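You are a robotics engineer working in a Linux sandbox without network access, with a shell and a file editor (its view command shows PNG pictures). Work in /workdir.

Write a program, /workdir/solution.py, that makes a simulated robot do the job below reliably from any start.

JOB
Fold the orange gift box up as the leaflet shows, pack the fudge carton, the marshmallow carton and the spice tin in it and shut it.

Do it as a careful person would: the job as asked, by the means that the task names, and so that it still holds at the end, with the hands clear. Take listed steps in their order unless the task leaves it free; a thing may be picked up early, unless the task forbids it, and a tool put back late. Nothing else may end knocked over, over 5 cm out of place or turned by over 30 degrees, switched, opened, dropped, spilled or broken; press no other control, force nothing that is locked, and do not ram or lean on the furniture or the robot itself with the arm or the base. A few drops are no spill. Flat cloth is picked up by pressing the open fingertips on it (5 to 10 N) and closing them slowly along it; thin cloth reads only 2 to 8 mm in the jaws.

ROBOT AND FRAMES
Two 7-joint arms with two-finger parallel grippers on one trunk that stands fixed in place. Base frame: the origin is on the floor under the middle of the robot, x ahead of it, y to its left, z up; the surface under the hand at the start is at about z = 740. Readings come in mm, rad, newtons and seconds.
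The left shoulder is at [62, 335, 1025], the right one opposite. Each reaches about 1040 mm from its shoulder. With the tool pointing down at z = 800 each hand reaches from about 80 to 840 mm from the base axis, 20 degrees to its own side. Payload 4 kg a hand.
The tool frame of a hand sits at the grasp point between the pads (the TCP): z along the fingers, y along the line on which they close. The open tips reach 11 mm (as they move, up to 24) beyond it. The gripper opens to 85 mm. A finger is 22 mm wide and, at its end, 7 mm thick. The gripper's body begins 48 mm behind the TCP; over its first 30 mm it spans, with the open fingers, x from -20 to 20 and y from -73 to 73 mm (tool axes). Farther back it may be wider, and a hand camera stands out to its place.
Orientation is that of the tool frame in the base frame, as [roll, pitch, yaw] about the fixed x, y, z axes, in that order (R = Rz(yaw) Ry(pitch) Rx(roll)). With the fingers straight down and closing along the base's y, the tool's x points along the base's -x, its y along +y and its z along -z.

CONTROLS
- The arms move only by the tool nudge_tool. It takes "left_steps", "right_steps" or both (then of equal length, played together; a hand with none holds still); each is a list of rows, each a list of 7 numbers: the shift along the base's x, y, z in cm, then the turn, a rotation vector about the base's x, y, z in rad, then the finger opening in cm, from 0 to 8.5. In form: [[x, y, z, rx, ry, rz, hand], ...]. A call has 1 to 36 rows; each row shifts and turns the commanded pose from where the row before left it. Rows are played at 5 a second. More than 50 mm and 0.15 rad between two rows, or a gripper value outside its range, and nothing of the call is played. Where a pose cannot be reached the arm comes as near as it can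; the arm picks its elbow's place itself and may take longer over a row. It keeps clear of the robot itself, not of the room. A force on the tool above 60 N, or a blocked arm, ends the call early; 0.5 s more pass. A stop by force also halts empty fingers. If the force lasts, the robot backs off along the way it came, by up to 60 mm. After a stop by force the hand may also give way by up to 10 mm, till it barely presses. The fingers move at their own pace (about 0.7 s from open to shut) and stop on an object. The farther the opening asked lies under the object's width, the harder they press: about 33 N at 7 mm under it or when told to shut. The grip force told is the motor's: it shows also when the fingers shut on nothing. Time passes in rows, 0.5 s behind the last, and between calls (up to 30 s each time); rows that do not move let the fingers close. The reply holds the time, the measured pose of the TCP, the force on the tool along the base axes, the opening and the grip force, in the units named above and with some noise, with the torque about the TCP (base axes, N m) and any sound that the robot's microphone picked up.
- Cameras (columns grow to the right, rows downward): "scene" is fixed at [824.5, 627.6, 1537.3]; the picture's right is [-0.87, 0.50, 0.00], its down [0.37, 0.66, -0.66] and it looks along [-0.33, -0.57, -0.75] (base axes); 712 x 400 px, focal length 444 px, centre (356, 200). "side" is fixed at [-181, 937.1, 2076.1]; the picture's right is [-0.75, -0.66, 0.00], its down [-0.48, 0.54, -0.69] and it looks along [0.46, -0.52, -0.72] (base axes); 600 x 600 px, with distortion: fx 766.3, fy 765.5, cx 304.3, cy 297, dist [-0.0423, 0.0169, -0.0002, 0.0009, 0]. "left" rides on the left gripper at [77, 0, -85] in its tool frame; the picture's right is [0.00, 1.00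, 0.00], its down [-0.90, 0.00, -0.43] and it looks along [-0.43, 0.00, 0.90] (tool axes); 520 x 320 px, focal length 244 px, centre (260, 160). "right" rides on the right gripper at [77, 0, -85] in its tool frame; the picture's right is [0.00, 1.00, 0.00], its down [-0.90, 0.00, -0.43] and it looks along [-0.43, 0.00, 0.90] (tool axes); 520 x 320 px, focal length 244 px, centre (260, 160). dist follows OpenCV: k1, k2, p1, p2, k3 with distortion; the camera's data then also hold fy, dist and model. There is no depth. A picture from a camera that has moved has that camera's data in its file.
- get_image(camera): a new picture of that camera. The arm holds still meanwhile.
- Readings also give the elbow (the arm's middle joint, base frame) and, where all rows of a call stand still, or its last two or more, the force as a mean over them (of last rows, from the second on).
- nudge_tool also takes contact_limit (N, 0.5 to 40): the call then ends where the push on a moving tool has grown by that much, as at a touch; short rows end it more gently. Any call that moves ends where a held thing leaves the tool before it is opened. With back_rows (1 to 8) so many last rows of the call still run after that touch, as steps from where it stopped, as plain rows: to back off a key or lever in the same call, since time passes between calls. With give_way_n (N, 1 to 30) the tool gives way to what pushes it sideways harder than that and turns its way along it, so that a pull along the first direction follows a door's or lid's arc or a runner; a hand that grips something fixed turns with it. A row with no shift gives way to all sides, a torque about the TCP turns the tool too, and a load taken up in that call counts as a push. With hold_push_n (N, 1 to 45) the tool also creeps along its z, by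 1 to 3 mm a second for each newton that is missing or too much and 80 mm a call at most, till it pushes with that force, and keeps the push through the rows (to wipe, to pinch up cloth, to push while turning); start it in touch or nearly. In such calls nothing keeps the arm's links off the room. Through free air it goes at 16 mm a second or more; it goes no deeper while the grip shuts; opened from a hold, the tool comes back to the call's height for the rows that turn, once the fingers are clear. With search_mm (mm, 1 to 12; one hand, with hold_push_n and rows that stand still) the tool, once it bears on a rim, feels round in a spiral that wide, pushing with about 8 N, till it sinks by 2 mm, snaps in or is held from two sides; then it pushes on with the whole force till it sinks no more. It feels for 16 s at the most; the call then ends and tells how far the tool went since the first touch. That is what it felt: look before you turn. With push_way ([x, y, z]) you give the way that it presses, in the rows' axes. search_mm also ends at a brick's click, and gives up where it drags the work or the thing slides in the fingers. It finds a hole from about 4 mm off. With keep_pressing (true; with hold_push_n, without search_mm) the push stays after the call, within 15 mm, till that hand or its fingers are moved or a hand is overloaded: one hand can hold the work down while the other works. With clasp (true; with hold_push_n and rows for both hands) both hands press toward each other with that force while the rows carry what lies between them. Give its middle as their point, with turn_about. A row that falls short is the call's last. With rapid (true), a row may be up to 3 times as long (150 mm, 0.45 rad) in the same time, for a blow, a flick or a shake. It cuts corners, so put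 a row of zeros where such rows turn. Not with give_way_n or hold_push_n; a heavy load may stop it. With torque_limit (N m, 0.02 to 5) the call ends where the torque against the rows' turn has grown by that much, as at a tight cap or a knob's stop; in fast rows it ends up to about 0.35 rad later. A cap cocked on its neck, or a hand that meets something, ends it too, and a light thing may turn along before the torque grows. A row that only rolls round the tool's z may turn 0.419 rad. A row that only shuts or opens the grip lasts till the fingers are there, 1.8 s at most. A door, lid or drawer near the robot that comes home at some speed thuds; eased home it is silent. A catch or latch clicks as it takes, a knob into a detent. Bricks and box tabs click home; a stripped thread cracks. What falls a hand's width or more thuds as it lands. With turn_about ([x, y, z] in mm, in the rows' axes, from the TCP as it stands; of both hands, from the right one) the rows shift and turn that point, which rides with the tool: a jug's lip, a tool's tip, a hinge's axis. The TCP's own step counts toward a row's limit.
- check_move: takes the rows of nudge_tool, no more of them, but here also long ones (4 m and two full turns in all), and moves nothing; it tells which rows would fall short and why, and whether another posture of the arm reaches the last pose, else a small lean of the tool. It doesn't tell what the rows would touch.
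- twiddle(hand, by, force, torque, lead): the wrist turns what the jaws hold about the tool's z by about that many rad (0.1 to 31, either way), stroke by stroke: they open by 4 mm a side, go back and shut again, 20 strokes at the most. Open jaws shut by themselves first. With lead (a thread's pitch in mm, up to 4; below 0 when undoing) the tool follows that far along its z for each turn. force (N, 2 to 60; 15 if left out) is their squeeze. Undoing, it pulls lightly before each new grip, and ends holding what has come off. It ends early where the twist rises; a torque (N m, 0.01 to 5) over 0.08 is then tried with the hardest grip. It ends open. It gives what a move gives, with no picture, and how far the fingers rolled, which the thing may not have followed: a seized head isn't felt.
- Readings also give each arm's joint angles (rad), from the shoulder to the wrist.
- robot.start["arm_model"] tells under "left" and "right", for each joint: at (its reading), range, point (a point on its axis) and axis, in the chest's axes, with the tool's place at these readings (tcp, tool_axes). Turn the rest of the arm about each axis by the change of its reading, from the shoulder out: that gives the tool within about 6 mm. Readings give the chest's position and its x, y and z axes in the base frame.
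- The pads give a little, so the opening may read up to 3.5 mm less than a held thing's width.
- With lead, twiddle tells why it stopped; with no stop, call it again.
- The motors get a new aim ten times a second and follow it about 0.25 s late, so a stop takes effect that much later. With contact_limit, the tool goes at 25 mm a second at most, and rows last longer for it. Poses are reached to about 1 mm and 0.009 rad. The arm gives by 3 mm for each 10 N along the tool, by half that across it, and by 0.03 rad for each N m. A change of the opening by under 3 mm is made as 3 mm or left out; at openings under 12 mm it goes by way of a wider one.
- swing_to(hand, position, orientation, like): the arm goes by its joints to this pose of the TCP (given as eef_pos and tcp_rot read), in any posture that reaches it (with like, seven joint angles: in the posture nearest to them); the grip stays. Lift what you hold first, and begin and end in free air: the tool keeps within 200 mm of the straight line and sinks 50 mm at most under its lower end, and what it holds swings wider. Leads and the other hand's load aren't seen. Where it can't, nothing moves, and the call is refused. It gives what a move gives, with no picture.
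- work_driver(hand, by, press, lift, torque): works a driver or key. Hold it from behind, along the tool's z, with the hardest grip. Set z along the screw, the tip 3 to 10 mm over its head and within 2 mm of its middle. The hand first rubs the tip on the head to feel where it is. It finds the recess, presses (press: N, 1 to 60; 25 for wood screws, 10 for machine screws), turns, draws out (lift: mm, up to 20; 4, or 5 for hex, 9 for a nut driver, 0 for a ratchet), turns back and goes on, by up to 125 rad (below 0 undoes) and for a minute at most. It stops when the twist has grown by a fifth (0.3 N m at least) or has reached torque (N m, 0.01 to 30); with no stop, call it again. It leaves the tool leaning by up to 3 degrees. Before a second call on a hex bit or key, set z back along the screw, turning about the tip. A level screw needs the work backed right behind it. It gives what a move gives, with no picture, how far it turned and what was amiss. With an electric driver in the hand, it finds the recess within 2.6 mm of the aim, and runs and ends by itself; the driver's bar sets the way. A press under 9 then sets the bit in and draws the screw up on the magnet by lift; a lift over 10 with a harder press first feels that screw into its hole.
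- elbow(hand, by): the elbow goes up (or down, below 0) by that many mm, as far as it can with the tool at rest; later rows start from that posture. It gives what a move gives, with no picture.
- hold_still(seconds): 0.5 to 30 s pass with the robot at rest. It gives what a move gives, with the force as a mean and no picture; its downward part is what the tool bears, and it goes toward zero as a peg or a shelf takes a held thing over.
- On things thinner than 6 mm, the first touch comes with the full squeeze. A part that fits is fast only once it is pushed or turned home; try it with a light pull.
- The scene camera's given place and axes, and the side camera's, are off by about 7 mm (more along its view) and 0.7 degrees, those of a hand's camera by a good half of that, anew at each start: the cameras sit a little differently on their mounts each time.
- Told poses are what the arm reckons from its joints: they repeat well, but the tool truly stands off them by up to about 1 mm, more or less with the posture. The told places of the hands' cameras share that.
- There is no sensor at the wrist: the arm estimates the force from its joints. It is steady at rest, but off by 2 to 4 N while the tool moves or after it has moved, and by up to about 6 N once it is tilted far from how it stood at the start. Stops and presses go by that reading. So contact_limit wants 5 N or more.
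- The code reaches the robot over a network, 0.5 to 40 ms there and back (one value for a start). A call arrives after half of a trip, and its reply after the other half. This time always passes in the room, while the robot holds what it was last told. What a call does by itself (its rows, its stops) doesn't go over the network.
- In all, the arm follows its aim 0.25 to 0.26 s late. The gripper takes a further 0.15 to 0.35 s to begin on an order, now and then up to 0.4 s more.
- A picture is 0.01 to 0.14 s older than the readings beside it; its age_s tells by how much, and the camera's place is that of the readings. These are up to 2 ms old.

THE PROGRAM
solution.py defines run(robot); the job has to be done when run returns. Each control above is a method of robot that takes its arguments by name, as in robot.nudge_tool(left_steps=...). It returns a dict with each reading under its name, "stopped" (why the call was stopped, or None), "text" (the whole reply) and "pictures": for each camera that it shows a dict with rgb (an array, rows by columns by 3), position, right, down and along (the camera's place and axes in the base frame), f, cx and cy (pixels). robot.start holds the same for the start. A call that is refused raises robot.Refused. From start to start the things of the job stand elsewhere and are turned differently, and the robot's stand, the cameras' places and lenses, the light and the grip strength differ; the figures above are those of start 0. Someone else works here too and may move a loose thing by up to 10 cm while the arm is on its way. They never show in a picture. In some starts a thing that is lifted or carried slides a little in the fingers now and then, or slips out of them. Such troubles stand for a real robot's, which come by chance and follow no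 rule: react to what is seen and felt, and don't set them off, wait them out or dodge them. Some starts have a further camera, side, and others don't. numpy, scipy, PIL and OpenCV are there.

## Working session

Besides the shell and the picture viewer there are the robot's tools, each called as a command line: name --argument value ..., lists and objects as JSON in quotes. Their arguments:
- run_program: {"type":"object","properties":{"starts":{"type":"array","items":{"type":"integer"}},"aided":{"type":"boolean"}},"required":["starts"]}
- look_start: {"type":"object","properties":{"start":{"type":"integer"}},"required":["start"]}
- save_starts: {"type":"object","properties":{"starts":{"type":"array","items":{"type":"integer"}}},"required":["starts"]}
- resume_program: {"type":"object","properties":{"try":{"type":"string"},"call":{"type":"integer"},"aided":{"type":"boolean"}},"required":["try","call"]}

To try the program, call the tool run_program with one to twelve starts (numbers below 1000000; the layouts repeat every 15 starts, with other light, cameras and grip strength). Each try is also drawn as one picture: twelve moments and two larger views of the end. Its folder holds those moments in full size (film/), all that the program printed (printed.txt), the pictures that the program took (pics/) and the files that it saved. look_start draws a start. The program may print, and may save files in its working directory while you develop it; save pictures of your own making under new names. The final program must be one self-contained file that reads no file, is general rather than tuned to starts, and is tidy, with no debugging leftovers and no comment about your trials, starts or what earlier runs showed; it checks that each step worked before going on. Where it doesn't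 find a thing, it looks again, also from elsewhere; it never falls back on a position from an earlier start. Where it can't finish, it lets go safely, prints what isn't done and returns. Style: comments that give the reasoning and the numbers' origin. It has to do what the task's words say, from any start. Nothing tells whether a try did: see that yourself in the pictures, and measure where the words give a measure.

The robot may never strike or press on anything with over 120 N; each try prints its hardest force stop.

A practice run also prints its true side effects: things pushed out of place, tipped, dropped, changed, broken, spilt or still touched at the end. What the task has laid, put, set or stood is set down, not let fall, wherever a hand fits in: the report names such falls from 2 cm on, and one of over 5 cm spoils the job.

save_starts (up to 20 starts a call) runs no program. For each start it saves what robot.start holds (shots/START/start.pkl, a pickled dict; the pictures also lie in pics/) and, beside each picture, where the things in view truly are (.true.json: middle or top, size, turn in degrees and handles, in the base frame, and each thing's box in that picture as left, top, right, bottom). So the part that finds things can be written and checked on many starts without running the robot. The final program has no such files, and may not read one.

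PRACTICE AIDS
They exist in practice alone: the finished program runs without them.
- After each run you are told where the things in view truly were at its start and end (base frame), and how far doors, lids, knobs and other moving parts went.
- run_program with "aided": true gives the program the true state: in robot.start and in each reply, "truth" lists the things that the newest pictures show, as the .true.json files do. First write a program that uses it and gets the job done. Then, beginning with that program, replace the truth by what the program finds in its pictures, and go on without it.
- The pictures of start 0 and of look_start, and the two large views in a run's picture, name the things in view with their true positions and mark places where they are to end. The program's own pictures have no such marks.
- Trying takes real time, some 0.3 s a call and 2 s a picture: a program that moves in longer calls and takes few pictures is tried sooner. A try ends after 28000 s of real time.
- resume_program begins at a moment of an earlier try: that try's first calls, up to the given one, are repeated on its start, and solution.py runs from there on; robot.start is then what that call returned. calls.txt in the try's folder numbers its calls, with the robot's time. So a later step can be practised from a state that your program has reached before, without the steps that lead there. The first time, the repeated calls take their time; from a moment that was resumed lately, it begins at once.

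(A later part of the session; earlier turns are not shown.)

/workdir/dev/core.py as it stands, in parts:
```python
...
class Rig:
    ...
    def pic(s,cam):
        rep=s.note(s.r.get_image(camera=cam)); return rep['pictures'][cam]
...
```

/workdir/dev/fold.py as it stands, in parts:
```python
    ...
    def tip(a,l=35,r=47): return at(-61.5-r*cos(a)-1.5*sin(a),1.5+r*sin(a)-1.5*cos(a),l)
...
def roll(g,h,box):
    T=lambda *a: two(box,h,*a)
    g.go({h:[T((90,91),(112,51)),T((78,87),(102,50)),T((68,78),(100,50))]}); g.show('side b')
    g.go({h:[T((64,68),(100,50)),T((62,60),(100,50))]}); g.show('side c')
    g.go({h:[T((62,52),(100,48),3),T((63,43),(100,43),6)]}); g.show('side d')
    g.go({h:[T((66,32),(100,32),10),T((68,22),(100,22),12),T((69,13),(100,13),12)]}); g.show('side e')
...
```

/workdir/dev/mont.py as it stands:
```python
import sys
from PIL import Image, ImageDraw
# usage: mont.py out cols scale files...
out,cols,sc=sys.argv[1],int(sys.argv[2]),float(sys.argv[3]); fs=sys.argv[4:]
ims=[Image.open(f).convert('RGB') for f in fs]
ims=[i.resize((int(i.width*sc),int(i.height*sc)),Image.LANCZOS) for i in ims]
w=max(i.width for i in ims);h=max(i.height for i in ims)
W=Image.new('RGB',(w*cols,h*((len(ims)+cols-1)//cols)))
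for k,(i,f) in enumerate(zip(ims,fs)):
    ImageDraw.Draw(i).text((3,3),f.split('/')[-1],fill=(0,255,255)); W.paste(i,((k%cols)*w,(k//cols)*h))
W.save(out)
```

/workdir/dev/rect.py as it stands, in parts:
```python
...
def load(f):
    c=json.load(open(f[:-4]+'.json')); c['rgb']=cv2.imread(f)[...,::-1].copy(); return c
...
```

run_program --starts '[23,24,25,27]' --aided true

```text
start 23: the program ran to its end; ended at 14 s after 11 calls; force stops 0; side effects: none; picture: runs/038_start23/film.png
truly, at the start (base frame, mm): orange gift box middle [605.0, -31.0, 741.0], turned -73.0 degrees; fudge carton middle [649.0, 268.0, 755.0], turned 103.0 degrees; orange gift box inside top [609.0, -30.0, 743.0], turned -73.0 degrees; marshmallow carton middle [875.0, 201.0, 756.0], turned -179.0 degrees; spice tin middle [768.0, -248.0, 756.0], turned 25.0 degrees; orange gift box right front ear middle [555.0, -174.0, 741.0], turned to -0.0 degrees (shut 90.0, open 0.0); orange gift box right wall top middle [651.0, -184.0, 741.0], turned to 0.0 degrees (shut 90.0, open 0.0); orange gift box right outer wall middle [642.0, -153.0, 741.0], turned to 0.0 degrees (shut 90.0, open 0.0); orange gift box front wall middle [519.0, -57.0, 741.0], turned to 0.0 degrees (shut 90.0, open 0.0); orange gift box right inner wall middle [660.0, -215.0, 741.0], turned to 0.0 degrees (shut 90.0, open 0.0); orange gift box left front ear middle [485.0, 61.0, 741.0], turned to -0.0 degrees (shut 90.0, open 0.0); orange gift box left inner wall middle [551.0, 153.0, 741.0], turned to 0.0 degrees (shut 90.0, open 0.0); orange gift box left wall top middle [560.0, 122.0, 741.0], turned to 0.0 degrees (shut 90.0, open 0.0); orange gift box right back ear middle [726.0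, -123.0, 741.0], turned to 0.0 degrees (shut 90.0, open 0.0); orange gift box left outer wall middle [569.0, 91.0, 741.0], turned to 0.0 degrees (shut 90.0, open 0.0); orange gift box back wall middle [692.0, -5.0, 741.0], turned to -0.0 degrees (shut 90.0, open 0.0)
truly, at the end (base frame, mm): orange gift box middle [605.0, -31.0, 741.0], turned -73.0 degrees; fudge carton middle [649.0, 268.0, 755.0], turned 103.0 degrees; orange gift box inside top [609.0, -30.0, 743.0], turned -73.0 degrees; marshmallow carton middle [875.0, 201.0, 756.0], turned -179.0 degrees; spice tin middle [768.0, -248.0, 756.0], turned 25.0 degrees; orange gift box right front ear middle [555.0, -174.0, 741.0], turned to -0.0 degrees (shut 90.0, open 0.0); orange gift box left inner wall middle [551.0, 153.0, 741.0], turned to 0.0 degrees (shut 90.0, open 0.0); orange gift box left wall top middle [560.0, 122.0, 741.0], turned to 0.0 degrees (shut 90.0, open 0.0); orange gift box right outer wall middle [642.0, -153.0, 741.0], turned to 0.0 degrees (shut 90.0, open 0.0); orange gift box right wall top middle [651.0, -184.0, 741.0], turned to 0.0 degrees (shut 90.0, open 0.0); orange gift box left outer wall middle [569.0, 91.0, 741.0], turned to 0.0 degrees (shut 90.0, open 0.0); orange gift box right inner wall middle [660.0, -215.0, 741.0], turned to 0.0 degrees (shut 90.0, open 0.0); orange gift box left back ear middle [656.0, 111.0, 741.0], turned to 0.0 degrees (shut 90.0, open 0.0); orange gift box front wall middle [519.0, -57.0, 741.0], turned to 0.0 degrees (shut 90.0, open 0.0); orange gift box left front ear middle [485.0, 61.0, 741.0], turned to -0.0 degrees (shut 90.0, open 0.0); orange gift box right back ear middle [726.0, -123.0, 741.0], turned to 0.0 degrees (shut 90.0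, open 0.0)
truly, parts that move: orange gift box right front ear turns from 90 (shut) to 0 (open) degrees: -0 at the start, -0 to -0 on the way, -0 at the end; orange gift box right wall top turns from 90 (shut) to 0 (open) degrees: 0 at the start, 0 to 0 on the way, 0 at the end; orange gift box right outer wall turns from 90 (shut) to 0 (open) degrees: 0 at the start, 0 to 0 on the way, 0 at the end; orange gift box front wall turns from 90 (shut) to 0 (open) degrees: 0 at the start, 0 to 0 on the way, 0 at the end; orange gift box right inner wall turns from 90 (shut) to 0 (open) degrees: 0 at the start, 0 to 0 on the way, 0 at the end; orange gift box left front ear turns from 90 (shut) to 0 (open) degrees: -0 at the start, -0 to -0 on the way, -0 at the end; orange gift box left inner wall turns from 90 (shut) to 0 (open) degrees: 0 at the start, 0 to 0 on the way, 0 at the end; orange gift box left wall top turns from 90 (shut) to 0 (open) degrees: 0 at the start, 0 to 0 on the way, 0 at the end
5.6 [-0.2  0.3 -0.5  1.4  0.1  1.5  2.8] [-0.2  0.3 -0.5  1.4  0.1  1.5  2.8]
11.0 [ 0.4  0.6  0.1  1.2 -0.1  1.4 -0.3] [ 0.4  0.6  0.1  1.2 -0.1  1.4 -0.3]
14.0 [ 0.6  0.5  0.5  1.3 -0.3  1.3 -1.6] [ 0.6  0.5  0.5  1.4 -0.2  1.3 -1.7]
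13.982604742050171

start 24: the program ran to its end; ended at 14 s after 11 calls; force stops 0; side effects: none; picture: runs/038_start24/film.png
truly, at the start (base frame, mm): orange gift box middle [539.0, -79.0, 741.0], turned 4.0 degrees; fudge carton middle [489.0, 394.0, 755.0], turned 74.0 degrees; orange gift box inside top [538.0, -75.0, 743.0], turned 4.0 degrees; marshmallow carton middle [579.0, 284.0, 756.0], turned -153.0 degrees; spice tin middle [660.0, -229.0, 756.0], turned 155.0 degrees; orange gift box front wall middle [544.0, -169.0, 741.0], turned to 0.0 degrees (shut 90.0, open 0.0); orange gift box left front ear middle [422.0, -176.0, 741.0], turned to -0.0 degrees (shut 90.0, open 0.0); orange gift box tuck flap middle [522.0, 185.0, 741.0], turned to -0.0 degrees (shut 90.0, open 0.0); orange gift box left outer wall middle [411.0, -87.0, 741.0], turned to -0.0 degrees (shut 90.0, open 0.0); orange gift box lid middle [527.0, 100.0, 741.0], turned to -0.0 degrees (shut 90.0, open 0.0); orange gift box left wall top middle [379.0, -89.0, 741.0], turned to 0.0 degrees (shut 90.0, open 0.0); orange gift box right front ear middle [666.0, -160.0, 741.0], turned to -0.0 degrees (shut 90.0, open 0.0); orange gift box left lid wing middle [419.0, 95.0, 741.0], turned to 0.0 degrees (shut 90.0, open 0.0); orange gift box left inner wall middle [347.0, -91.0, 741.0], turned to 0.0 degrees (shut 90.0, open 0.0); orange gift box right lid wing middle [635.0, 108.0, 741.0], turned to 0.0 degrees (shut 90.0, open 0.0); orange gift box right outer wall middle [666.0, -71.0, 741.0], turned to 0.0 degrees (shut 90.0, open 0.0)
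truly, at the end (base frame, mm): orange gift box middle [539.0, -79.0, 741.0], turned 4.0 degrees; fudge carton middle [489.0, 394.0, 755.0], turned 74.0 degrees; orange gift box inside top [538.0, -75.0, 743.0], turned 4.0 degrees; marshmallow carton middle [579.0, 284.0, 756.0], turned -153.0 degrees; spice tin middle [660.0, -229.0, 756.0], turned 155.0 degrees; orange gift box front wall middle [544.0, -169.0, 741.0], turned to 0.0 degrees (shut 90.0, open 0.0); orange gift box tuck flap middle [522.0, 185.0, 741.0], turned to -0.0 degrees (shut 90.0, open 0.0); orange gift box lid middle [527.0, 100.0, 741.0], turned to -0.0 degrees (shut 90.0, open 0.0); orange gift box right lid wing middle [635.0, 108.0, 741.0], turned to 0.0 degrees (shut 90.0, open 0.0); orange gift box right front ear middle [666.0, -160.0, 741.0], turned to -0.0 degrees (shut 90.0, open 0.0); orange gift box left front ear middle [422.0, -176.0, 741.0], turned to -0.0 degrees (shut 90.0, open 0.0); orange gift box left lid wing middle [419.0, 95.0, 741.0], turned to 0.0 degrees (shut 90.0, open 0.0); orange gift box right outer wall middle [666.0, -71.0, 741.0], turned to 0.0 degrees (shut 90.0, open 0.0); orange gift box left outer wall middle [411.0, -87.0, 741.0], turned to -0.0 degrees (shut 90.0, open 0.0); orange gift box back wall middle [533.0, 11.0, 741.0], turned to -0.0 degrees (shut 90.0, open 0.0); orange gift box right wall top middle [698.0, -69.0, 741.0], turned to 0.0 degrees (shut 90.0, open 0.0)
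truly, parts that move: orange gift box front wall turns from 90 (shut) to 0 (open) degrees: 0 at the start, 0 to 0 on the way, 0 at the end; orange gift box left front ear turns from 90 (shut) to 0 (open) degrees: -0 at the start, -0 to -0 on the way, -0 at the end; orange gift box tuck flap turns from 90 (shut) to 0 (open) degrees: -0 at the start, -0 to -0 on the way, -0 at the end; orange gift box left outer wall turns from 90 (shut) to 0 (open) degrees: -0 at the start, -0 to -0 on the way, -0 at the end; orange gift box lid turns from 90 (shut) to 0 (open) degrees: -0 at the start, -0 to -0 on the way, -0 at the end; orange gift box left wall top turns from 90 (shut) to 0 (open) degrees: 0 at the start, 0 to 0 on the way, 0 at the end; orange gift box right front ear turns from 90 (shut) to 0 (open) degrees: -0 at the start, -0 to -0 on the way, -0 at the end; orange gift box left lid wing turns from 90 (shut) to 0 (open) degrees: 0 at the start, 0 to 0 on the way, 0 at the end
5.1 [-0.2  0.3 -0.5  1.4  0.1  1.5  2.8] [-0.2  0.3 -0.5  1.4  0.1  1.5  2.8]
10.6 [ 0.4  0.6  0.1  1.2 -0.1  1.4 -0.3] [ 0.4  0.6  0.1  1.2 -0.1  1.4 -0.3]
13.6 [ 0.6  0.5  0.5  1.4 -0.3  1.3 -1.6] [ 0.5  0.5  0.5  1.4 -0.2  1.3 -1.7]
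17.42998504638672

start 25: the program ran to its end; ended at 14 s after 11 calls; force stops 0; side effects: none; picture: runs/038_start25/film.png
truly, at the start (base frame, mm): orange gift box middle [528.0, -129.0, 741.0], turned 20.0 degrees; fudge carton middle [555.0, 225.0, 755.0], turned 89.0 degrees; orange gift box inside top [527.0, -125.0, 743.0], turned 20.0 degrees; marshmallow carton middle [700.0, 320.0, 756.0], turned 127.0 degrees; spice tin middle [698.0, -303.0, 756.0], turned 106.0 degrees; orange gift box left front ear middle [444.0, -255.0, 741.0], turned to -0.0 degrees (shut 90.0, open 0.0); orange gift box front wall middle [559.0, -213.0, 741.0], turned to 0.0 degrees (shut 90.0, open 0.0); orange gift box left outer wall middle [408.0, -173.0, 741.0], turned to 0.0 degrees (shut 90.0, open 0.0); orange gift box left wall top middle [378.0, -184.0, 741.0], turned to 0.0 degrees (shut 90.0, open 0.0); orange gift box left inner wall middle [348.0, -195.0, 741.0], turned to 0.0 degrees (shut 90.0, open 0.0); orange gift box left back ear middle [382.0, -87.0, 741.0], turned to 0.0 degrees (shut 90.0, open 0.0); orange gift box back wall middle [497.0, -44.0, 741.0], turned to -0.0 degrees (shut 90.0, open 0.0); orange gift box right front ear middle [674.0, -170.0, 741.0], turned to -0.0 degrees (shut 90.0, open 0.0); orange gift box right outer wall middle [648.0, -85.0, 741.0], turned to 0.0 degrees (shut 90.0, open 0.0); orange gift box tuck flap middle [436.0, 120.0, 741.0], turned to -0.0 degrees (shut 90.0, open 0.0); orange gift box right wall top middle [678.0, -73.0, 741.0], turned to 0.0 degrees (shut 90.0, open 0.0)
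truly, at the end (base frame, mm): orange gift box middle [528.0, -129.0, 741.0], turned 20.0 degrees; fudge carton middle [555.0, 225.0, 755.0], turned 89.0 degrees; orange gift box inside top [527.0, -125.0, 743.0], turned 20.0 degrees; marshmallow carton middle [700.0, 320.0, 756.0], turned 127.0 degrees; spice tin middle [698.0, -303.0, 756.0], turned 106.0 degrees; orange gift box front wall middle [559.0, -213.0, 741.0], turned to 0.0 degrees (shut 90.0, open 0.0); orange gift box right lid wing middle [567.0, 78.0, 741.0], turned to 0.0 degrees (shut 90.0, open 0.0); orange gift box left front ear middle [444.0, -255.0, 741.0], turned to -0.0 degrees (shut 90.0, open 0.0); orange gift box right front ear middle [674.0, -170.0, 741.0], turned to -0.0 degrees (shut 90.0, open 0.0); orange gift box tuck flap middle [436.0, 120.0, 741.0], turned to -0.0 degrees (shut 90.0, open 0.0); orange gift box left outer wall middle [408.0, -173.0, 741.0], turned to 0.0 degrees (shut 90.0, open 0.0); orange gift box right outer wall middle [648.0, -85.0, 741.0], turned to 0.0 degrees (shut 90.0, open 0.0); orange gift box back wall middle [497.0, -44.0, 741.0], turned to -0.0 degrees (shut 90.0, open 0.0); orange gift box left wall top middle [378.0, -184.0, 741.0], turned to 0.0 degrees (shut 90.0, open 0.0); orange gift box right wall top middle [678.0, -73.0, 741.0], turned to 0.0 degrees (shut 90.0, open 0.0); orange gift box lid middle [466.0, 40.0, 741.0], turned to -0.0 degrees (shut 90.0, open 0.0)
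truly, parts that move: orange gift box left front ear turns from 90 (shut) to 0 (open) degrees: -0 at the start, -0 to -0 on the way, -0 at the end; orange gift box front wall turns from 90 (shut) to 0 (open) degrees: 0 at the start, 0 to 0 on the way, 0 at the end; orange gift box left outer wall turns from 90 (shut) to 0 (open) degrees: 0 at the start, 0 to 0 on the way, 0 at the end; orange gift box left wall top turns from 90 (shut) to 0 (open) degrees: 0 at the start, 0 to 0 on the way, 0 at the end; orange gift box left inner wall turns from 90 (shut) to 0 (open) degrees: 0 at the start, 0 to 0 on the way, 0 at the end; orange gift box left back ear turns from 90 (shut) to 0 (open) degrees: 0 at the start, 0 to 0 on the way, 0 at the end; orange gift box back wall turns from 90 (shut) to 0 (open) degrees: -0 at the start, -0 to -0 on the way, -0 at the end; orange gift box right front ear turns from 90 (shut) to 0 (open) degrees: -0 at the start, -0 to -0 on the way, -0 at the end
5.4 [-0.2  0.3 -0.5  1.4  0.1  1.5  2.8] [-0.2  0.3 -0.5  1.4  0.1  1.5  2.8]
10.7 [ 0.4  0.6  0.1  1.2 -0.1  1.4 -0.3] [ 0.4  0.6  0.1  1.2 -0.1  1.4 -0.3]
13.8 [ 0.6  0.5  0.5  1.3 -0.3  1.3 -1.6] [ 0.6  0.5  0.5  1.3 -0.2  1.3 -1.7]
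16.75697636604309

start 27: the program ran to its end; ended at 15 s after 11 calls; force stops 0; side effects: none; picture: runs/038_start27/film.png
truly, at the start (base frame, mm): orange gift box middle [599.0, -17.0, 741.0], turned -165.0 degrees; fudge carton middle [688.0, 300.0, 755.0], turned 166.0 degrees; orange gift box inside top [600.0, -21.0, 743.0], turned -165.0 degrees; marshmallow carton middle [652.0, 200.0, 756.0], turned -10.0 degrees; spice tin middle [595.0, -392.0, 756.0], turned 50.0 degrees; orange gift box front wall middle [575.0, 70.0, 741.0], turned to 0.0 degrees (shut 90.0, open 0.0); orange gift box right front ear middle [457.0, 37.0, 741.0], turned to -0.0 degrees (shut 90.0, open 0.0); orange gift box right lid wing middle [540.0, -220.0, 741.0], turned to 0.0 degrees (shut 90.0, open 0.0); orange gift box right back ear middle [503.0, -135.0, 741.0], turned to 0.0 degrees (shut 90.0, open 0.0); orange gift box left front ear middle [694.0, 100.0, 741.0], turned to -0.0 degrees (shut 90.0, open 0.0); orange gift box lid middle [645.0, -191.0, 741.0], turned to -0.0 degrees (shut 90.0, open 0.0); orange gift box tuck flap middle [667.0, -273.0, 741.0], turned to -0.0 degrees (shut 90.0, open 0.0); orange gift box right outer wall middle [475.0, -50.0, 741.0], turned to -0.0 degrees (shut 90.0, open 0.0); orange gift box right wall top middle [444.0, -59.0, 741.0], turned to -0.0 degrees (shut 90.0, open 0.0); orange gift box right inner wall middle [413.0, -67.0, 741.0], turned to -0.0 degrees (shut 90.0, open 0.0); orange gift box back wall middle [622.0, -105.0, 741.0], turned to -0.0 degrees (shut 90.0, open 0.0)
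truly, at the end (base frame, mm): orange gift box middle [599.0, -17.0, 741.0], turned -165.0 degrees; fudge carton middle [688.0, 300.0, 755.0], turned 166.0 degrees; orange gift box inside top [600.0, -21.0, 743.0], turned -165.0 degrees; marshmallow carton middle [652.0, 200.0, 756.0], turned -10.0 degrees; spice tin middle [595.0, -392.0, 756.0], turned 50.0 degrees; orange gift box right lid wing middle [540.0, -220.0, 741.0], turned to 0.0 degrees (shut 90.0, open 0.0); orange gift box right back ear middle [503.0, -135.0, 741.0], turned to 0.0 degrees (shut 90.0, open 0.0); orange gift box lid middle [645.0, -191.0, 741.0], turned to -0.0 degrees (shut 90.0, open 0.0); orange gift box back wall middle [622.0, -105.0, 741.0], turned to -0.0 degrees (shut 90.0, open 0.0); orange gift box front wall middle [575.0, 70.0, 741.0], turned to 0.0 degrees (shut 90.0, open 0.0); orange gift box tuck flap middle [667.0, -273.0, 741.0], turned to -0.0 degrees (shut 90.0, open 0.0); orange gift box right outer wall middle [475.0, -50.0, 741.0], turned to -0.0 degrees (shut 90.0, open 0.0); orange gift box left front ear middle [694.0, 100.0, 741.0], turned to -0.0 degrees (shut 90.0, open 0.0); orange gift box right wall top middle [444.0, -59.0, 741.0], turned to -0.0 degrees (shut 90.0, open 0.0); orange gift box right front ear middle [457.0, 37.0, 741.0], turned to -0.0 degrees (shut 90.0, open 0.0); orange gift box right inner wall middle [413.0, -67.0, 741.0], turned to -0.0 degrees (shut 90.0, open 0.0)
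truly, parts that move: orange gift box front wall turns from 90 (shut) to 0 (open) degrees: 0 at the start, 0 to 0 on the way, 0 at the end; orange gift box right front ear turns from 90 (shut) to 0 (open) degrees: -0 at the start, -0 to -0 on the way, -0 at the end; orange gift box right lid wing turns from 90 (shut) to 0 (open) degrees: 0 at the start, 0 to 0 on the way, 0 at the end; orange gift box right back ear turns from 90 (shut) to 0 (open) degrees: 0 at the start, 0 to 0 on the way, 0 at the end; orange gift box left front ear turns from 90 (shut) to 0 (open) degrees: -0 at the start, -0 to -0 on the way, -0 at the end; orange gift box lid turns from 90 (shut) to 0 (open) degrees: -0 at the start, -0 to -0 on the way, -0 at the end; orange gift box tuck flap turns from 90 (shut) to 0 (open) degrees: -0 at the start, -0 to -0 on the way, -0 at the end; orange gift box right outer wall turns from 90 (shut) to 0 (open) degrees: -0 at the start, -0 to -0 on the way, -0 at the end
6.8 [-0.2  0.3 -0.5  1.4  0.1  1.5  2.8] [-0.2  0.3 -0.5  1.4  0.1  1.5  2.8]
12.2 [ 0.4  0.6  0.1  1.2 -0.1  1.4 -0.3] [ 0.4  0.6  0.1  1.2 -0.1  1.4 -0.3]
15.1 [ 0.6  0.5  0.5  1.4 -0.3  1.3 -1.6] [ 0.6  0.5  0.5  1.3 -0.2  1.3 -1.7]
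14.284718990325928
```

```bash
cd /workdir; python3 dev/mont.py tmp_a.png 3 1 $(ls runs/038_start24/pics/00[1-9]*.png runs/038_start25/pics/00[1-9]*.png); ls runs/038_start24 runs/038_start24/pics
```

```text
runs/038_start24:
calls.txt
film
film.png
pics
printed.txt
solution.py
truth.pkl

runs/038_start24/pics:
000_left.json
000_left.png
000_right.json
000_right.png
000_scene.json
000_scene.png
000_side.json
000_side.png
005_right.json
005_right.png
006_left.json
006_left.png
009_right.json
009_right.png
010_left.json
010_left.png
012_right.json
012_right.png
013_left.json
013_left.png
```

View /workdir/tmp_a.png

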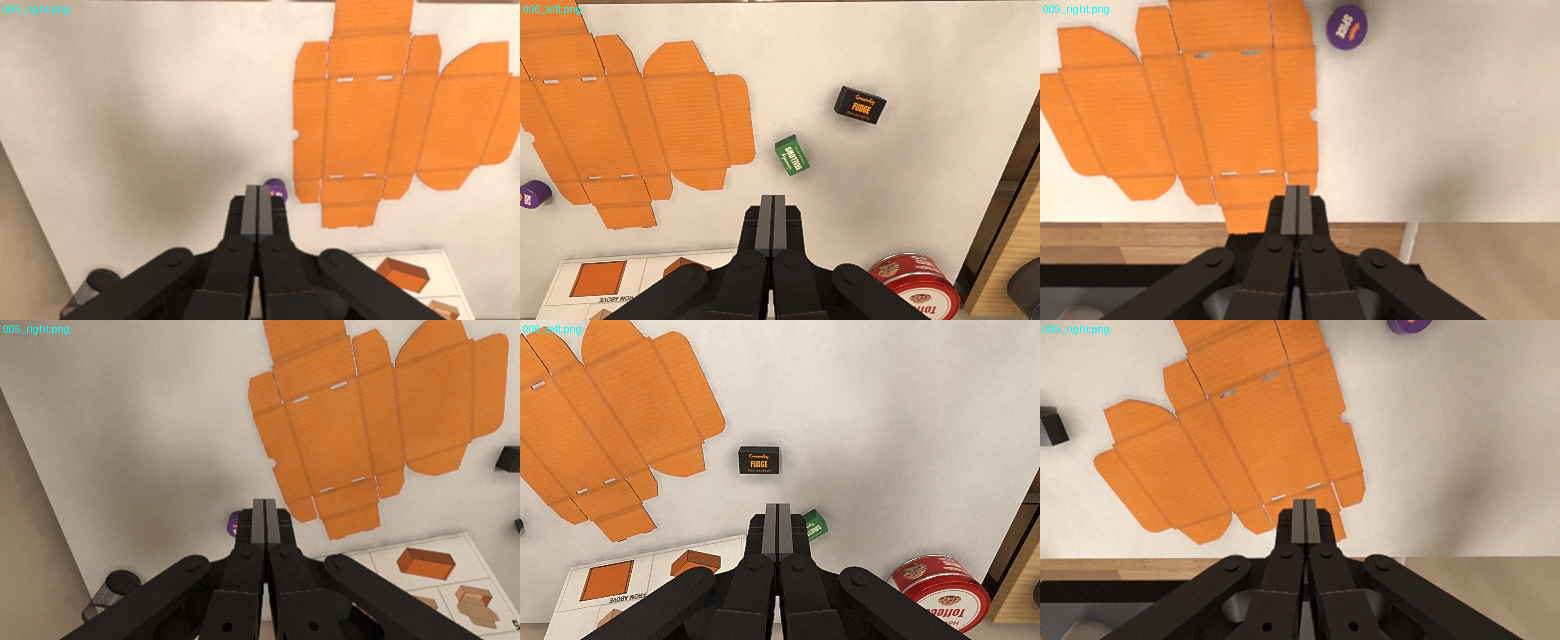

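```bash
cd /workdir; cat > dev/col.py <<'E'
import glob,cv2,numpy as np
fs=sorted(glob.glob('runs/038*/pics/009_right.png')+glob.glob('runs/038*/pics/010_left.png')+glob.glob('shots/*/pics/000_left.png')+glob.glob('shots/*/pics/000_right.png')+glob.glob('runs/037*/pics/00[56]*.png'))
for f in fs:
    im=cv2.GaussianBlur(cv2.imread(f)[...,::-1].astype(np.float32),(0,0),1)+2
    R,G,B=im.transpose(2,0,1); q=(G+B)/R
    o=(q<.9)&(R>80)&(G>B*1.3); o=cv2.erode(o.astype(np.uint8),np.ones((7,7)))>0
    t=(q>1.5)&(R>120); t[185:]=0
    w=(q>.9)&(q<1.35)&(R>50)&(G>B*1.2); w=cv2.erode(w.astype(np.uint8),np.ones((7,7)))>0
    if o.sum()<300: continue
    T=np.median(im[t],0); qb=(G/T[1]+B/T[2])/(R/T[0])
    print(f.split('/')[1],f[-9:-4],'table',T.round(),'or',np.median(im[o],0).round(),np.percentile(q[o],[1,50,99]).round(2),np.percentile(qb[o],[50,99]).round(2),'wood',(np.percentile(q[w],[1,10,50]).round(2),np.percentile(qb[w],[1]).round(2)) if w.sum()>300 else '')
E
python3 dev/col.py | sed 's/array//g' | awk 'NR%2==0'; python3 - <<'E'
import json
d=json.load(open('/workdir/shots/4/pics/000_side.true.json'))
for x in (d['things'] if isinstance(d,dict) else d)[:8]: print({k:v for k,v in x.items() if k not in('box',)})
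E
```

```text
037_start15 _left table [224. 195. 173.] or [210. 111.  45.] [0.7  0.75 0.79] [0.89 0.94] wood (([1.02, 1.05, 1.14]), ([1.22]))
037_start16 _left table [180. 168. 148.] or [172.  95.  38.] [0.74 0.78 0.82] [0.87 0.92] wood (([1.09, 1.12, 1.24]), ([1.22]))
037_start17 _left table [226. 212. 197.] or [228. 133.  59.] [0.71 0.84 0.88] [0.92 0.97] wood (([1.11, 1.14, 1.22]), ([1.22]))
037_start18 _left table [206. 188. 164.] or [208. 114.  47.] [0.65 0.78 0.82] [0.89 0.94] wood (([1.04, 1.1 , 1.22]), ([1.2]))
037_start19 _left table [222. 205. 184.] or [213. 120.  50.] [0.67 0.8  0.84] [0.89 0.95] wood (([1.07, 1.12, 1.25]), ([1.21]))
037_start20 _left table [182. 167. 148.] or [178.  98.  39.] [0.65 0.77 0.81] [0.87 0.92] wood (([1.02, 1.1 , 1.23]), ([1.16]))
037_start21 _left table [219. 204. 183.] or [220. 128.  53.] [0.78 0.82 0.86] [0.91 0.96] wood (([1.11, 1.15, 1.27]), ([1.24]))
037_start22 _left table [183. 165. 146.] or [171.  92.  36.] [0.61 0.75 0.8 ] [0.86 0.92] wood (([1.  , 1.07, 1.17]), ([1.16]))
038_start23 _left table [202. 183. 166.] or [207. 116.  48.] [0.74 0.79 0.84] [0.9  0.95] wood (([1.12, 1.16, 1.21]), ([1.29]))
038_start24 _left table [208. 188. 166.] or [213. 119.  48.] [0.75 0.79 0.83] [0.9  0.95] wood (([1.11, 1.14, 1.19]), ([1.29]))
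038_start25 _left table [216. 204. 190.] or [209. 122.  54.] [0.8  0.84 0.88] [0.91 0.95] wood (([1.17, 1.22, 1.27]), ([1.28]))
038_start27 _left table [171. 153. 137.] or [176.  95.  38.] [0.72 0.76 0.8 ] [0.88 0.93] wood (([1.08, 1.11, 1.16]), ([1.26]))
0 right table [179. 167. 145.] or [192. 109.  43.] [0.65 0.79 0.84] [0.88 0.94] wood (([1.15, 1.18, 1.28]), ([1.31]))
1 right table [202. 182. 161.] or [205. 111.  46.] [0.66 0.77 0.81] [0.88 0.94] wood 
10 right table [167. 150. 132.] or [189. 103.  42.] [0.63 0.77 0.82] [0.89 0.95] wood 
11 right table [192. 172. 152.] or [202. 110.  45.] [0.64 0.77 0.82] [0.88 0.95] wood (([1.07, 1.1 , 1.21]), ([1.25]))
12 right table [209. 187. 167.] or [223. 122.  52.] [0.7  0.78 0.83] [0.9  0.96] wood (([1.13, 1.15, 1.24]), ([1.33]))
13 right table [190. 173. 155.] or [209. 118.  49.] [0.67 0.8  0.85] [0.9  0.97] wood 
14 right table [154. 149. 134.] or [164.  95.  39.] [0.68 0.82 0.87] [0.87 0.93] wood 
2 right table [221. 191. 166.] or [240. 129.  54.] [0.63 0.76 0.81] [0.92 0.99] wood 
3 right table [198. 174. 152.] or [201. 107.  44.] [0.68 0.75 0.81] [0.88 0.96] wood (([1.05, 1.09, 1.2 ]), ([1.26]))
4 right table [195. 178. 150.] or [213. 118.  47.] [0.65 0.78 0.82] [0.9  0.96] wood (([1.1 , 1.15, 1.25]), ([1.29]))
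5 right table [165. 146. 125.] or [180.  96.  38.] [0.63 0.74 0.79] [0.88 0.94] wood (([1.07, 1.1 , 1.23]), ([1.29]))
6 right table [176. 148. 124.] or [192.  98.  37.] [0.64 0.7  0.75] [0.88 0.95] wood (([0.96, 1.03, 1.15]), ([1.22]))
7 right table [139. 125. 107.] or [148.  78.  30.] [0.6  0.73 0.78] [0.85 0.91] wood 
8 right table [211. 187. 157.] or [252. 137.  56.] [0.67 0.77 0.84] [0.92 1.  ] wood (([1.09, 1.12, 1.23]), ([1.32]))
9 right table [187. 176. 152.] or [217. 124.  52.] [0.69 0.81 0.86] [0.9  0.96] wood 
{'name': 'orange gift box', 'centre': [591.0, -22.0, 741.0], 'size': [196.0, 123.0, 3.0], 'yaw': -95.0, 'tilt': 0, 'foot_top_z': [740.0, 743.0]}
{'name': 'fudge carton', 'centre': [772.0, 188.0, 755.0], 'size': [70.0, 42.0, 30.0], 'yaw': 84.0, 'tilt': 0, 'foot_top_z': [740.0, 770.0]}
{'name': 'orange gift box inside', 'top': [595.0, -22.0, 743.0], 'size': [152.0, 96.0], 'yaw': -95.0}
{'name': 'marshmallow carton', 'centre': [680.0, 263.0, 756.0], 'size': [60.0, 42.0, 32.0], 'yaw': -137.0, 'tilt': 0, 'foot_top_z': [740.0, 772.0]}
{'name': 'spice tin', 'centre': [566.0, -516.0, 756.0], 'size': [49.0, 49.0, 32.0], 'yaw': 52.0, 'tilt': 0, 'foot_top_z': [740.0, 772.0]}
{'name': 'orange gift box right inner wall', 'centre': [576.0, -213.0, 741.0], 'handles': [[574.0, -233.0, 741.0]], 'moves': 'turns', 'axis': [-1.0, 0.08, 0.0], 'pivot': [578.0, -184.0, 741.0], 'now': 0.0, 'shut_open': [90.0, 0.0]}
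{'name': 'orange gift box right front ear', 'centre': [492.0, -136.0, 741.0], 'handles': [[495.0, -159.0, 741.0]], 'moves': 'turns', 'axis': [-1.0, 0.08, 0.0], 'pivot': [493.0, -109.0, 741.0], 'now': -0.0, 'shut_open': [90.0, 0.0]}
{'name': 'orange gift box right wall top', 'centre': [578.0, -181.0, 741.0], 'moves': 'turns', 'axis': [-1.0, 0.08, 0.0], 'pivot': [579.0, -178.0, 741.0], 'now': 0.0, 'shut_open': [90.0, 0.0]}
```

```bash
cd /workdir; mkdir -p src; cat > src/a_base.py <<'E'
import itertools
import math
import re

import cv2
import numpy as np
from scipy.spatial.transform import Rotation

TABLE = 740.0                      # height of the table top, from the task
RIGHT, LEFT = 1, -1                # a hand's number is also the sign that mirrors its moves
NAME = {RIGHT: "right", LEFT: "left"}
U, V, Z = np.eye(3)                # box axes: to the right, toward the lid, up


class Trouble(Exception):
    """A step did not give what it should."""


def sin(deg):
    return math.sin(math.radians(deg))


def cos(deg):
    return math.cos(math.radians(deg))


def wrap(deg, period=360):
    return (deg + period / 2) % period - period / 2


def norm(vector):
    return float(np.linalg.norm(vector))


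def rot(axis, deg):
    """Matrix of a turn about a unit axis."""
    x, y, z = axis
    cross = np.array([[0, -z, y], [z, 0, -x], [-y, x, 0]])
    return np.eye(3) + sin(deg) * cross + (1 - cos(deg)) * cross @ cross


def tip_length(opening):
    """How far the fingertips stand beyond the TCP: 24 mm shut, 11 mm open, on a 57 mm link."""
    return 24 - math.sqrt(57 ** 2 - 6 ** 2) + math.sqrt(57 ** 2 - (opening / 2 - 6) ** 2)


def attitude(camera=180, out=0, near=0):
    """Orientation of the right hand in box axes, starting from fingers straight down.

    camera: where its camera stands (0 lid side, 90 inner side, 180 front, -90 outer side).
    out, near: how far its body leans to its own side and toward the front, in degrees.
    """
    return rot(U, near) @ rot(V, out) @ rot(Z, camera) @ np.column_stack([V, U, -Z])


class Frame:
    """A place and heading on the table; with yaw -90, v points away from the robot."""

    def __init__(self, x, y, yaw=-90.0):
        self.origin, self.yaw, self.axes = np.array([x, y, TABLE]), yaw, rot(Z, yaw)

    def world(self, point):
        return self.origin + np.asarray(point, float) @ self.axes.T

    def local(self, point):
        return (np.asarray(point, float) - self.origin) @ self.axes

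    def pose(self, hand, tip, turn, opening=0, finger=0):
        """Waypoint that puts the fingertips at tip. It is written for the right hand and mirrored
        for the left. finger = 1 or -1 puts the pad on that side of the tool's y there instead."""
        tcp = np.asarray(tip, float) - turn @ [0, finger * opening / 2, tip_length(opening)]
        mirror = np.diag([hand, 1.0, 1.0])
        return self.world(mirror @ tcp), self.axes @ mirror @ turn @ np.diag([1.0, hand, 1.0]), opening

    def gap(self, other):
        """How far two places of the box differ at its side walls, in mm."""
        return max(norm(self.world(p) - other.world(p)) for p in (100 * U, -100 * U))

E
cat > src/b_shape.py <<'E'

# ---------------------------------------------------------------------------------------------
# The shapes of the things. The blank is measured flat, in mm, from the middle of its floor.

CARD = 3.0                         # thickness; every crease turns about the card's mid-plane
HALF_DEPTH = 61.5                  # middle of the floor to the front and back creases
LID_CREASE, TUCK_CREASE = 119.6, 239.2
EAR_CREASE, WING_CREASE = 95.0, 87.0
SIDE_CREASE, TOP_CREASE, INNER_CREASE = 98.2, 156.4, 163.2


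def both_ways(half, flip):
    return half + [tuple(np.multiply(point, flip)) for point in reversed(half)]


def blank_panels():
    """name: (panel it hangs on, point and axis of its crease, convex pieces of its outline).
    Panels that come in pairs are named (panel, side)."""
    def wide(*half):
        return both_ways(list(half), (-1, 1))

    def deep(*half):
        return both_ways(list(half), (1, -1))

    panels = {
        "floor": (None, 0 * U, U, [wide((SIDE_CREASE, -HALF_DEPTH), (SIDE_CREASE, HALF_DEPTH))]),
        "front": ("floor", -HALF_DEPTH * V, -U, [wide((EAR_CREASE, -119.3), (EAR_CREASE, -HALF_DEPTH))]),
        "back": ("floor", HALF_DEPTH * V, U, [wide((EAR_CREASE, HALF_DEPTH), (EAR_CREASE, LID_CREASE))]),
        "lid": ("back", LID_CREASE * V, U, [wide((WING_CREASE, LID_CREASE), (WING_CREASE, TUCK_CREASE))]),
        "tuck": ("lid", TUCK_CREASE * V, U, [wide((83, TUCK_CREASE), (83, 272), (78, 285), (65, 290))]),
    }
    ear = [(EAR_CREASE, 62.5), (148, 62.5), (152, 67), (152, 100), (127, 114), (EAR_CREASE, 117)]
    wing = [(WING_CREASE, 121), (100, 125), (110, 133), (124, 152), (135, 172), (135, 213), (WING_CREASE, 232)]
    tab = [(218, 22), (221, 23), (221, 43), (218, 44)]
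    pairs = {
        "front ear": ("front", EAR_CREASE, [np.multiply(ear, (1, -1))]),
        "back ear": ("back", EAR_CREASE, [ear]),
        "wing": ("lid", WING_CREASE, [wing]),
        "outer": ("floor", SIDE_CREASE, [deep((SIDE_CREASE, HALF_DEPTH), (TOP_CREASE, HALF_DEPTH))]),
        "top": ("outer", TOP_CREASE, [deep((TOP_CREASE, 57.5), (INNER_CREASE, 57.5))]),
        "inner": ("top", INNER_CREASE, [deep((INNER_CREASE, 57.5), (218.5, 54.5)), tab, np.multiply(tab, (1, -1))]),
    }
    for side, (name, (parent, crease, pieces)) in itertools.product((RIGHT, LEFT), pairs.items()):
        panels[name, side] = ((parent, side) if parent in pairs else parent, side * crease * U, -side * V,
                              [np.multiply(piece, (side, 1)) for piece in pieces])
    return panels


def prism(outline, height):
    return np.array([(*point, z) for z in (0, height) for point in outline], float)


PANELS = blank_panels()
CREASES = list(PANELS)[1:]
SLABS = {name: [prism(piece, CARD) for piece in panel[3]] for name, panel in PANELS.items()}


def box_solid(state):
    """Convex pieces of the box in the base frame; state = x, y, yaw and the angles of CREASES."""
    frame = Frame(*state[:3])
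    placed = {"floor": (frame.axes, frame.origin)}
    for name, angle in zip(CREASES, state[3:]):
        parent, point, axis, _ = PANELS[name]
        (turn, shift), own, point = placed[parent], rot(axis, angle), point + CARD / 2 * Z
        placed[name] = turn @ own, shift + turn @ (point - own @ point)
    return [slab @ turn.T + shift for name, (turn, shift) in placed.items() for slab in SLABS[name]]

E
cat > src/c_see.py <<'E'

# ---------------------------------------------------------------------------------------------
# Seeing. A shape is found by moving its model until its outline covers its colour in the pictures.

def square(size):
    return np.ones((size, size), np.uint8)


def grown(mask, pixels):
    return cv2.dilate(mask.astype(np.uint8), square(2 * pixels + 1)) > 0


class Eye:
    """What is learnt about a hand's camera: its colour cast and how it sits on its mount."""

    def __init__(self):
        self.white = None
        self.mount = np.zeros(6)   # shift (mm) and turn (degrees) in the camera's own axes


class View:
    """A picture of a hand's camera, sorted into colours.
    hidden: balls (centre, radius) that cover those parts of the robot that are not black."""

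    def __init__(self, picture, eye, hidden=()):
        self.eye, self.f, self.centre = eye, picture["f"], np.array([picture["cx"], picture["cy"]])
        self.told_place = np.array(picture["position"], float)
        self.told_axes = np.column_stack([picture[k] for k in ("right", "down", "along")])
        rgb = np.asarray(picture["rgb"], np.float32) + 2      # the 2 keeps ratios sane in black
        self.shape = rgb.shape[:2]
        if eye.white is None:      # the first picture shows mostly bare table, which is grey
            pale = rgb[(rgb.min(2) > 0.6 * rgb.max(2)) & (rgb.max(2) > 90)]
            eye.white = np.median(pale, axis=0)
        self.rgb = rgb / eye.white
        red, green, blue = cv2.GaussianBlur(self.rgb, (0, 0), 0.7).transpose(2, 0, 1)
        # Against the table's grey, (green + blue) / red is under 1.0 on the card, in light and in
        # shade, and over 1.16 on the wooden floor, which is the nearest colour in the room.
        self.orange = (green + blue < 1.08 * red) & (green > 1.15 * blue) & (red > 0.12)
        self.green = (green > 1.25 * red) & (green > 1.12 * blue) & (green > 0.12)
        self.purple = (blue > 1.4 * green) & (red > 1.1 * green) & (blue > 0.15)
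        self.black = (np.maximum(red, np.maximum(green, blue)) < 0.42) & ~(self.orange | self.green | self.purple)
        self.robot = np.zeros(self.shape, np.uint8)
        for point, radius in hidden:
            depth = (point - self.told_place) @ self.told_axes[:, 2]
            if depth > radius:
                ring = point + radius * BALL
                cv2.fillConvexPoly(self.robot, cv2.convexHull(self.project(ring).astype(np.int32)), 1)
        self.robot = self.robot > 0
        self.card = self.cover(self.orange), ~grown(self.black | self.green | self.purple | self.robot, 2)

    def cover(self, mask):
        """The share of each pixel that the thing covers, from how its colour mixes with the
        background's along the mask's border. It places an outline to a fraction of a pixel."""
        inner, outer = ~grown(~mask, 1), ~grown(mask, 2)
        counts = [cv2.blur(part.astype(np.float32), (9, 9)) for part in (inner, outer)]
        thing, ground = (cv2.blur(self.rgb * part[..., None], (9, 9)) / (count[..., None] + 1e-6)
                         for part, count in zip((inner, outer), counts))
        share = ((self.rgb - ground) * (thing - ground)).sum(2) / (((thing - ground) ** 2).sum(2) + 1e-6)
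        mixed = ~inner & ~outer & (np.minimum(*counts) > 0.03)
        return np.where(mixed, share.clip(0, 1), mask).astype(np.float32)

    def camera(self):
        mount = self.eye.mount
        return (self.told_place + self.told_axes @ mount[:3],
                self.told_axes @ Rotation.from_rotvec(mount[3:], degrees=True).as_matrix())

    def project(self, points):
        place, axes = self.camera()
        seen = (points - place) @ axes
        return (self.centre + self.f * seen[..., :2] / np.maximum(seen[..., 2:], 10)).clip(-4000, 4000)

    def ground(self, pixels, height=0.0):
        """Where the rays of these pixels meet a level plane that high over the table."""
        place, axes = self.camera()
        pixels = np.asarray(pixels, float)
        rays = np.concatenate([(pixels - self.centre) / self.f, np.ones_like(pixels[..., :1])], -1) @ axes.T
        return place + rays * (TABLE + height - place[2]) / np.minimum(rays[..., 2:], -1e-3)

    def paint(self, pieces, fine=4):
        """The picture that convex pieces would give, drawn fine times as sharp and averaged."""
        height, width = self.shape
        canvas = np.zeros((int(height * fine), int(width * fine)), np.uint8)
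        for piece in pieces:
            corners = ((self.project(piece) * fine - 0.5) * 16).astype(np.int32)
            cv2.fillConvexPoly(canvas, cv2.convexHull(corners), 255, shift=4)
        if fine > 1:
            canvas = cv2.resize(canvas, (width, height), interpolation=cv2.INTER_AREA)
        return canvas.astype(np.float32) / 255


BALL = np.array([np.divide(d, norm(d)) for d in itertools.product((-1, 0, 1), repeat=3) if any(d)])


def sample(image, pixels):
    pixels = (pixels - 0.5).astype(np.float32)
    return cv2.remap(image, pixels[..., 0], pixels[..., 1], cv2.INTER_LINEAR)


def outline_errors(view, target, pieces, reach):
    """Points every 5 pixels round the model's outline, and how far outside each the real one lies.
    Gives: the two corners that a point lies between, its share of the way, its normal, its error."""
    (cover, known), painted = target, view.paint(pieces)
    corners, first, edges = view.project(np.vstack(pieces)), 0, []
    for piece in pieces:
        ring = first + cv2.convexHull(corners[first:first + len(piece)].astype(np.float32), returnPoints=False)[:, 0]
        first += len(piece)
        for a, b in zip(ring, np.roll(ring, -1)):
            count = min(round(norm(corners[b] - corners[a]) / 5), 150)
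            edges += [(a, b, (k + 0.5) / count) for k in range(count)]
    a, b, share = (np.array(column) for column in zip(*edges or [(0, 1, 0.5)]))
    along = corners[b] - corners[a]
    points = corners[a] + share[:, None] * along
    normals = along[:, ::-1] * (1, -1) / np.linalg.norm(along, axis=1, keepdims=True).clip(1e-6)
    known = known.astype(np.float32)
    keep = (sample(painted, (points + 2 * normals)[:, None])[:, 0] < 0.2) & (sample(known, points[:, None])[:, 0] > 0.9)
    across = points[:, None] + np.arange(-reach, reach + 1)[:, None] * normals[:, None]
    errors = sample((cover - painted) * known, across).sum(1)
    return a[keep], b[keep], share[keep, None], normals[keep], errors[keep]


def fit(solid, expected, spread, sights, start=None, eyes=(), reaches=(14, 14, 14, 7, 7, 7, 3, 3, 3, 3)):
    """Gauss-Newton fit of a shape's state to (view, target) pairs, held loosely to what is expected.
    The mounts of the eyes named are fitted along with it; the task puts their error at about
    4 mm and 0.4 degrees. Gives the state, its standard errors and the share of the outline that fits."""
    size = len(expected)
    expected = np.concatenate([expected, np.zeros(6 * len(eyes))])
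    spread = np.concatenate([spread, np.tile([3, 3, 3, 0.4, 0.4, 0.4], len(eyes))])
    state = np.concatenate([expected[:size] if start is None else start, *(eye.mount for eye in eyes)])
    free = np.flatnonzero(spread)

    def place(values):
        for eye, mount in zip(eyes, values[size:].reshape(-1, 6)):
            eye.mount = mount
        pieces = solid(values[:size])
        corners = np.vstack(pieces)
        return pieces, [view.project(corners) for view, _ in sights]

    for reach in reaches:
        moved = [place(state + 0.01 * np.eye(len(state))[k])[1] for k in free]
        pieces, pixels = place(state)
        rows, errors = [], []
        for k, (view, target) in enumerate(sights):
            slope = np.stack([(m[k] - pixels[k]) / 0.01 for m in moved], -1)
            a, b, share, normals, error = outline_errors(view, target, pieces, reach)
            rows.append(np.einsum("ni,nij->nj", normals, slope[a] + share[..., None] * (slope[b] - slope[a])))
            errors.append(error)
        rows, errors = np.vstack(rows), np.concatenate(errors)
        weight = 1 / (1 + (errors / (0.35 * reach)) ** 2) / (reach / 3) ** 2   # outliers count little
        matrix = rows.T * weight @ rows + np.diag(spread[free] ** -2.0)
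        state[free] += np.linalg.solve(matrix, rows.T @ (weight * errors) + (expected - state)[free] / spread[free] ** 2)
    place(state)
    doubt = np.zeros(len(state))
    doubt[free] = np.sqrt(np.diag(np.linalg.inv(matrix)))
    return state[:size], doubt[:size], float((abs(errors) < 1.5).sum() / max(len(errors), 1))

E
cat > dev/off.py <<'E'
import glob,json,pickle,time,sys
exec(''.join(open(f).read() for f in sorted(glob.glob('/workdir/src/[abc]_*.py'))))
np.set_printoptions(precision=2,suppress=True,linewidth=200)
def loadpic(f):
    c=json.load(open(f[:-4]+'.json')); c['rgb']=cv2.imread(f)[...,::-1].copy(); return c
def own(pic,o=0):
    A=np.column_stack([pic[k] for k in ('right','down','along')]); C=np.array([[0,1,0],[-.9026,0,-.4305],[-.4305,0,.9026]]).T
    R=A@C.T; p=np.array(pic['position'])-R@[77,0,-85]
    return [(p+R@[0,s*(o/2+4),tip_length(o)-d],15) for s in (1,-1) for d in (6,18,30,42)]
def overlay(v,pieces,sc=2):
    im=cv2.resize((v.rgb*200).clip(0,255).astype(np.uint8)[...,::-1],None,fx=sc,fy=sc,interpolation=cv2.INTER_CUBIC)
    k=cv2.resize(v.card[1].astype(np.uint8),None,fx=sc,fy=sc,interpolation=cv2.INTER_NEAREST)==0
    im[k]=(im[k]*.6+[60,0,0]).astype(np.uint8)
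    for p in pieces: cv2.polylines(im,[cv2.convexHull(((v.project(p)*sc-.5)*16).astype(np.int32))],True,(255,255,0),1,cv2.LINE_AA,4)
    return im
E
cat > dev/t1.py <<'E'
exec(open('/workdir/dev/off.py').read())
acc=0;wt=0;ims=[]
Ug,Vg=np.meshgrid(np.arange(-240,240,.5),np.arange(310,-140,-.5))
for d in sorted(glob.glob('runs/038*')):
    b=pickle.load(open(d+'/truth.pkl','rb'))['orange gift box']
    eyes={'left':Eye(),'right':Eye()}; vs=[]
    t=time.time()
    for f in sorted(glob.glob(d+'/pics/0[01][1-9]_*.png')+glob.glob(d+'/pics/010_*.png')):
        p=loadpic(f); vs.append(View(p,eyes[f.split('_')[-1][:-4]],own(p)))
    t1=time.time()
    x=np.r_[b['centre'][0]+5,b['centre'][1]-6,b['yaw']+2,np.zeros(len(CREASES))]; sp=np.r_[50,50,20,np.zeros(len(CREASES))]
    s,e,q=fit(box_solid,x,sp,[(v,v.card) for v in vs],eyes=list(eyes.values()))
    print(d,b['centre'],b['yaw'],s[:3],e[:3],round(q,2),[e.mount for e in eyes.values()],t1-t,time.time()-t1)
    F=Frame(*s[:3])
    for v in vs:
        px=v.project(F.world(np.stack([Ug,Vg,0*Ug+1.5],-1)))
        w=sample(v.card[1].astype(np.float32),px); acc=acc+sample(v.rgb,px)*w[...,None]; wt=wt+w
    ims=[overlay(v,box_solid(s),1.5) for v in vs]
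im=(acc/(wt[...,None]+1e-6)*200).clip(0,255).astype(np.uint8)[...,::-1].copy(); np.save('/tmp/avg.npy',im)
cv2.imwrite('tmp_a.png',np.vstack([np.hstack(ims[i:i+2]) for i in (0,2,4)]))
E
python3 dev/t1.py
```

```text
runs/038_start23 [605.0, -31.0, 741.0] -73.0 [605.08 -31.17 -73.46] [0.14 0.14 0.04] 0.98 [array([-3.39, -3.01, -3.84, -0.27, -0.14, -0.07]), array([ 1.66,  1.19, -1.46, -0.24,  0.19, -0.2 ])] 0.2908914089202881 0.5828948020935059
runs/038_start24 [539.0, -79.0, 741.0] 4.0 [539.72 -77.68   3.9 ] [0.17 0.12 0.05] 0.97 [array([ 3.84, -0.88,  4.97,  0.11, -0.32, -0.08]), array([ 0.81,  1.62,  5.81, -0.02,  0.12, -0.63])] 0.2631564140319824 0.5593938827514648
runs/038_start25 [528.0, -129.0, 741.0] 20.0 [ 528.93 -129.62   20.32] [0.16 0.12 0.05] 0.98 [array([ 0.7 ,  3.21,  7.17, -0.11,  0.06, -0.15]), array([-2.27,  3.59, -1.2 , -0.32,  0.2 ,  0.27])] 0.2475271224975586 0.5570495128631592
runs/038_start27 [599.0, -17.0, 741.0] -165.0 [ 597.45  -16.7  -164.78] [0.17 0.14 0.05] 0.97 [array([-1.17, -3.25,  7.46,  0.29, -0.18,  0.13]), array([-0.79,  2.99, -3.69, -0.38, -0.01, -0.14])] 0.28093647956848145 0.5243210792541504
```

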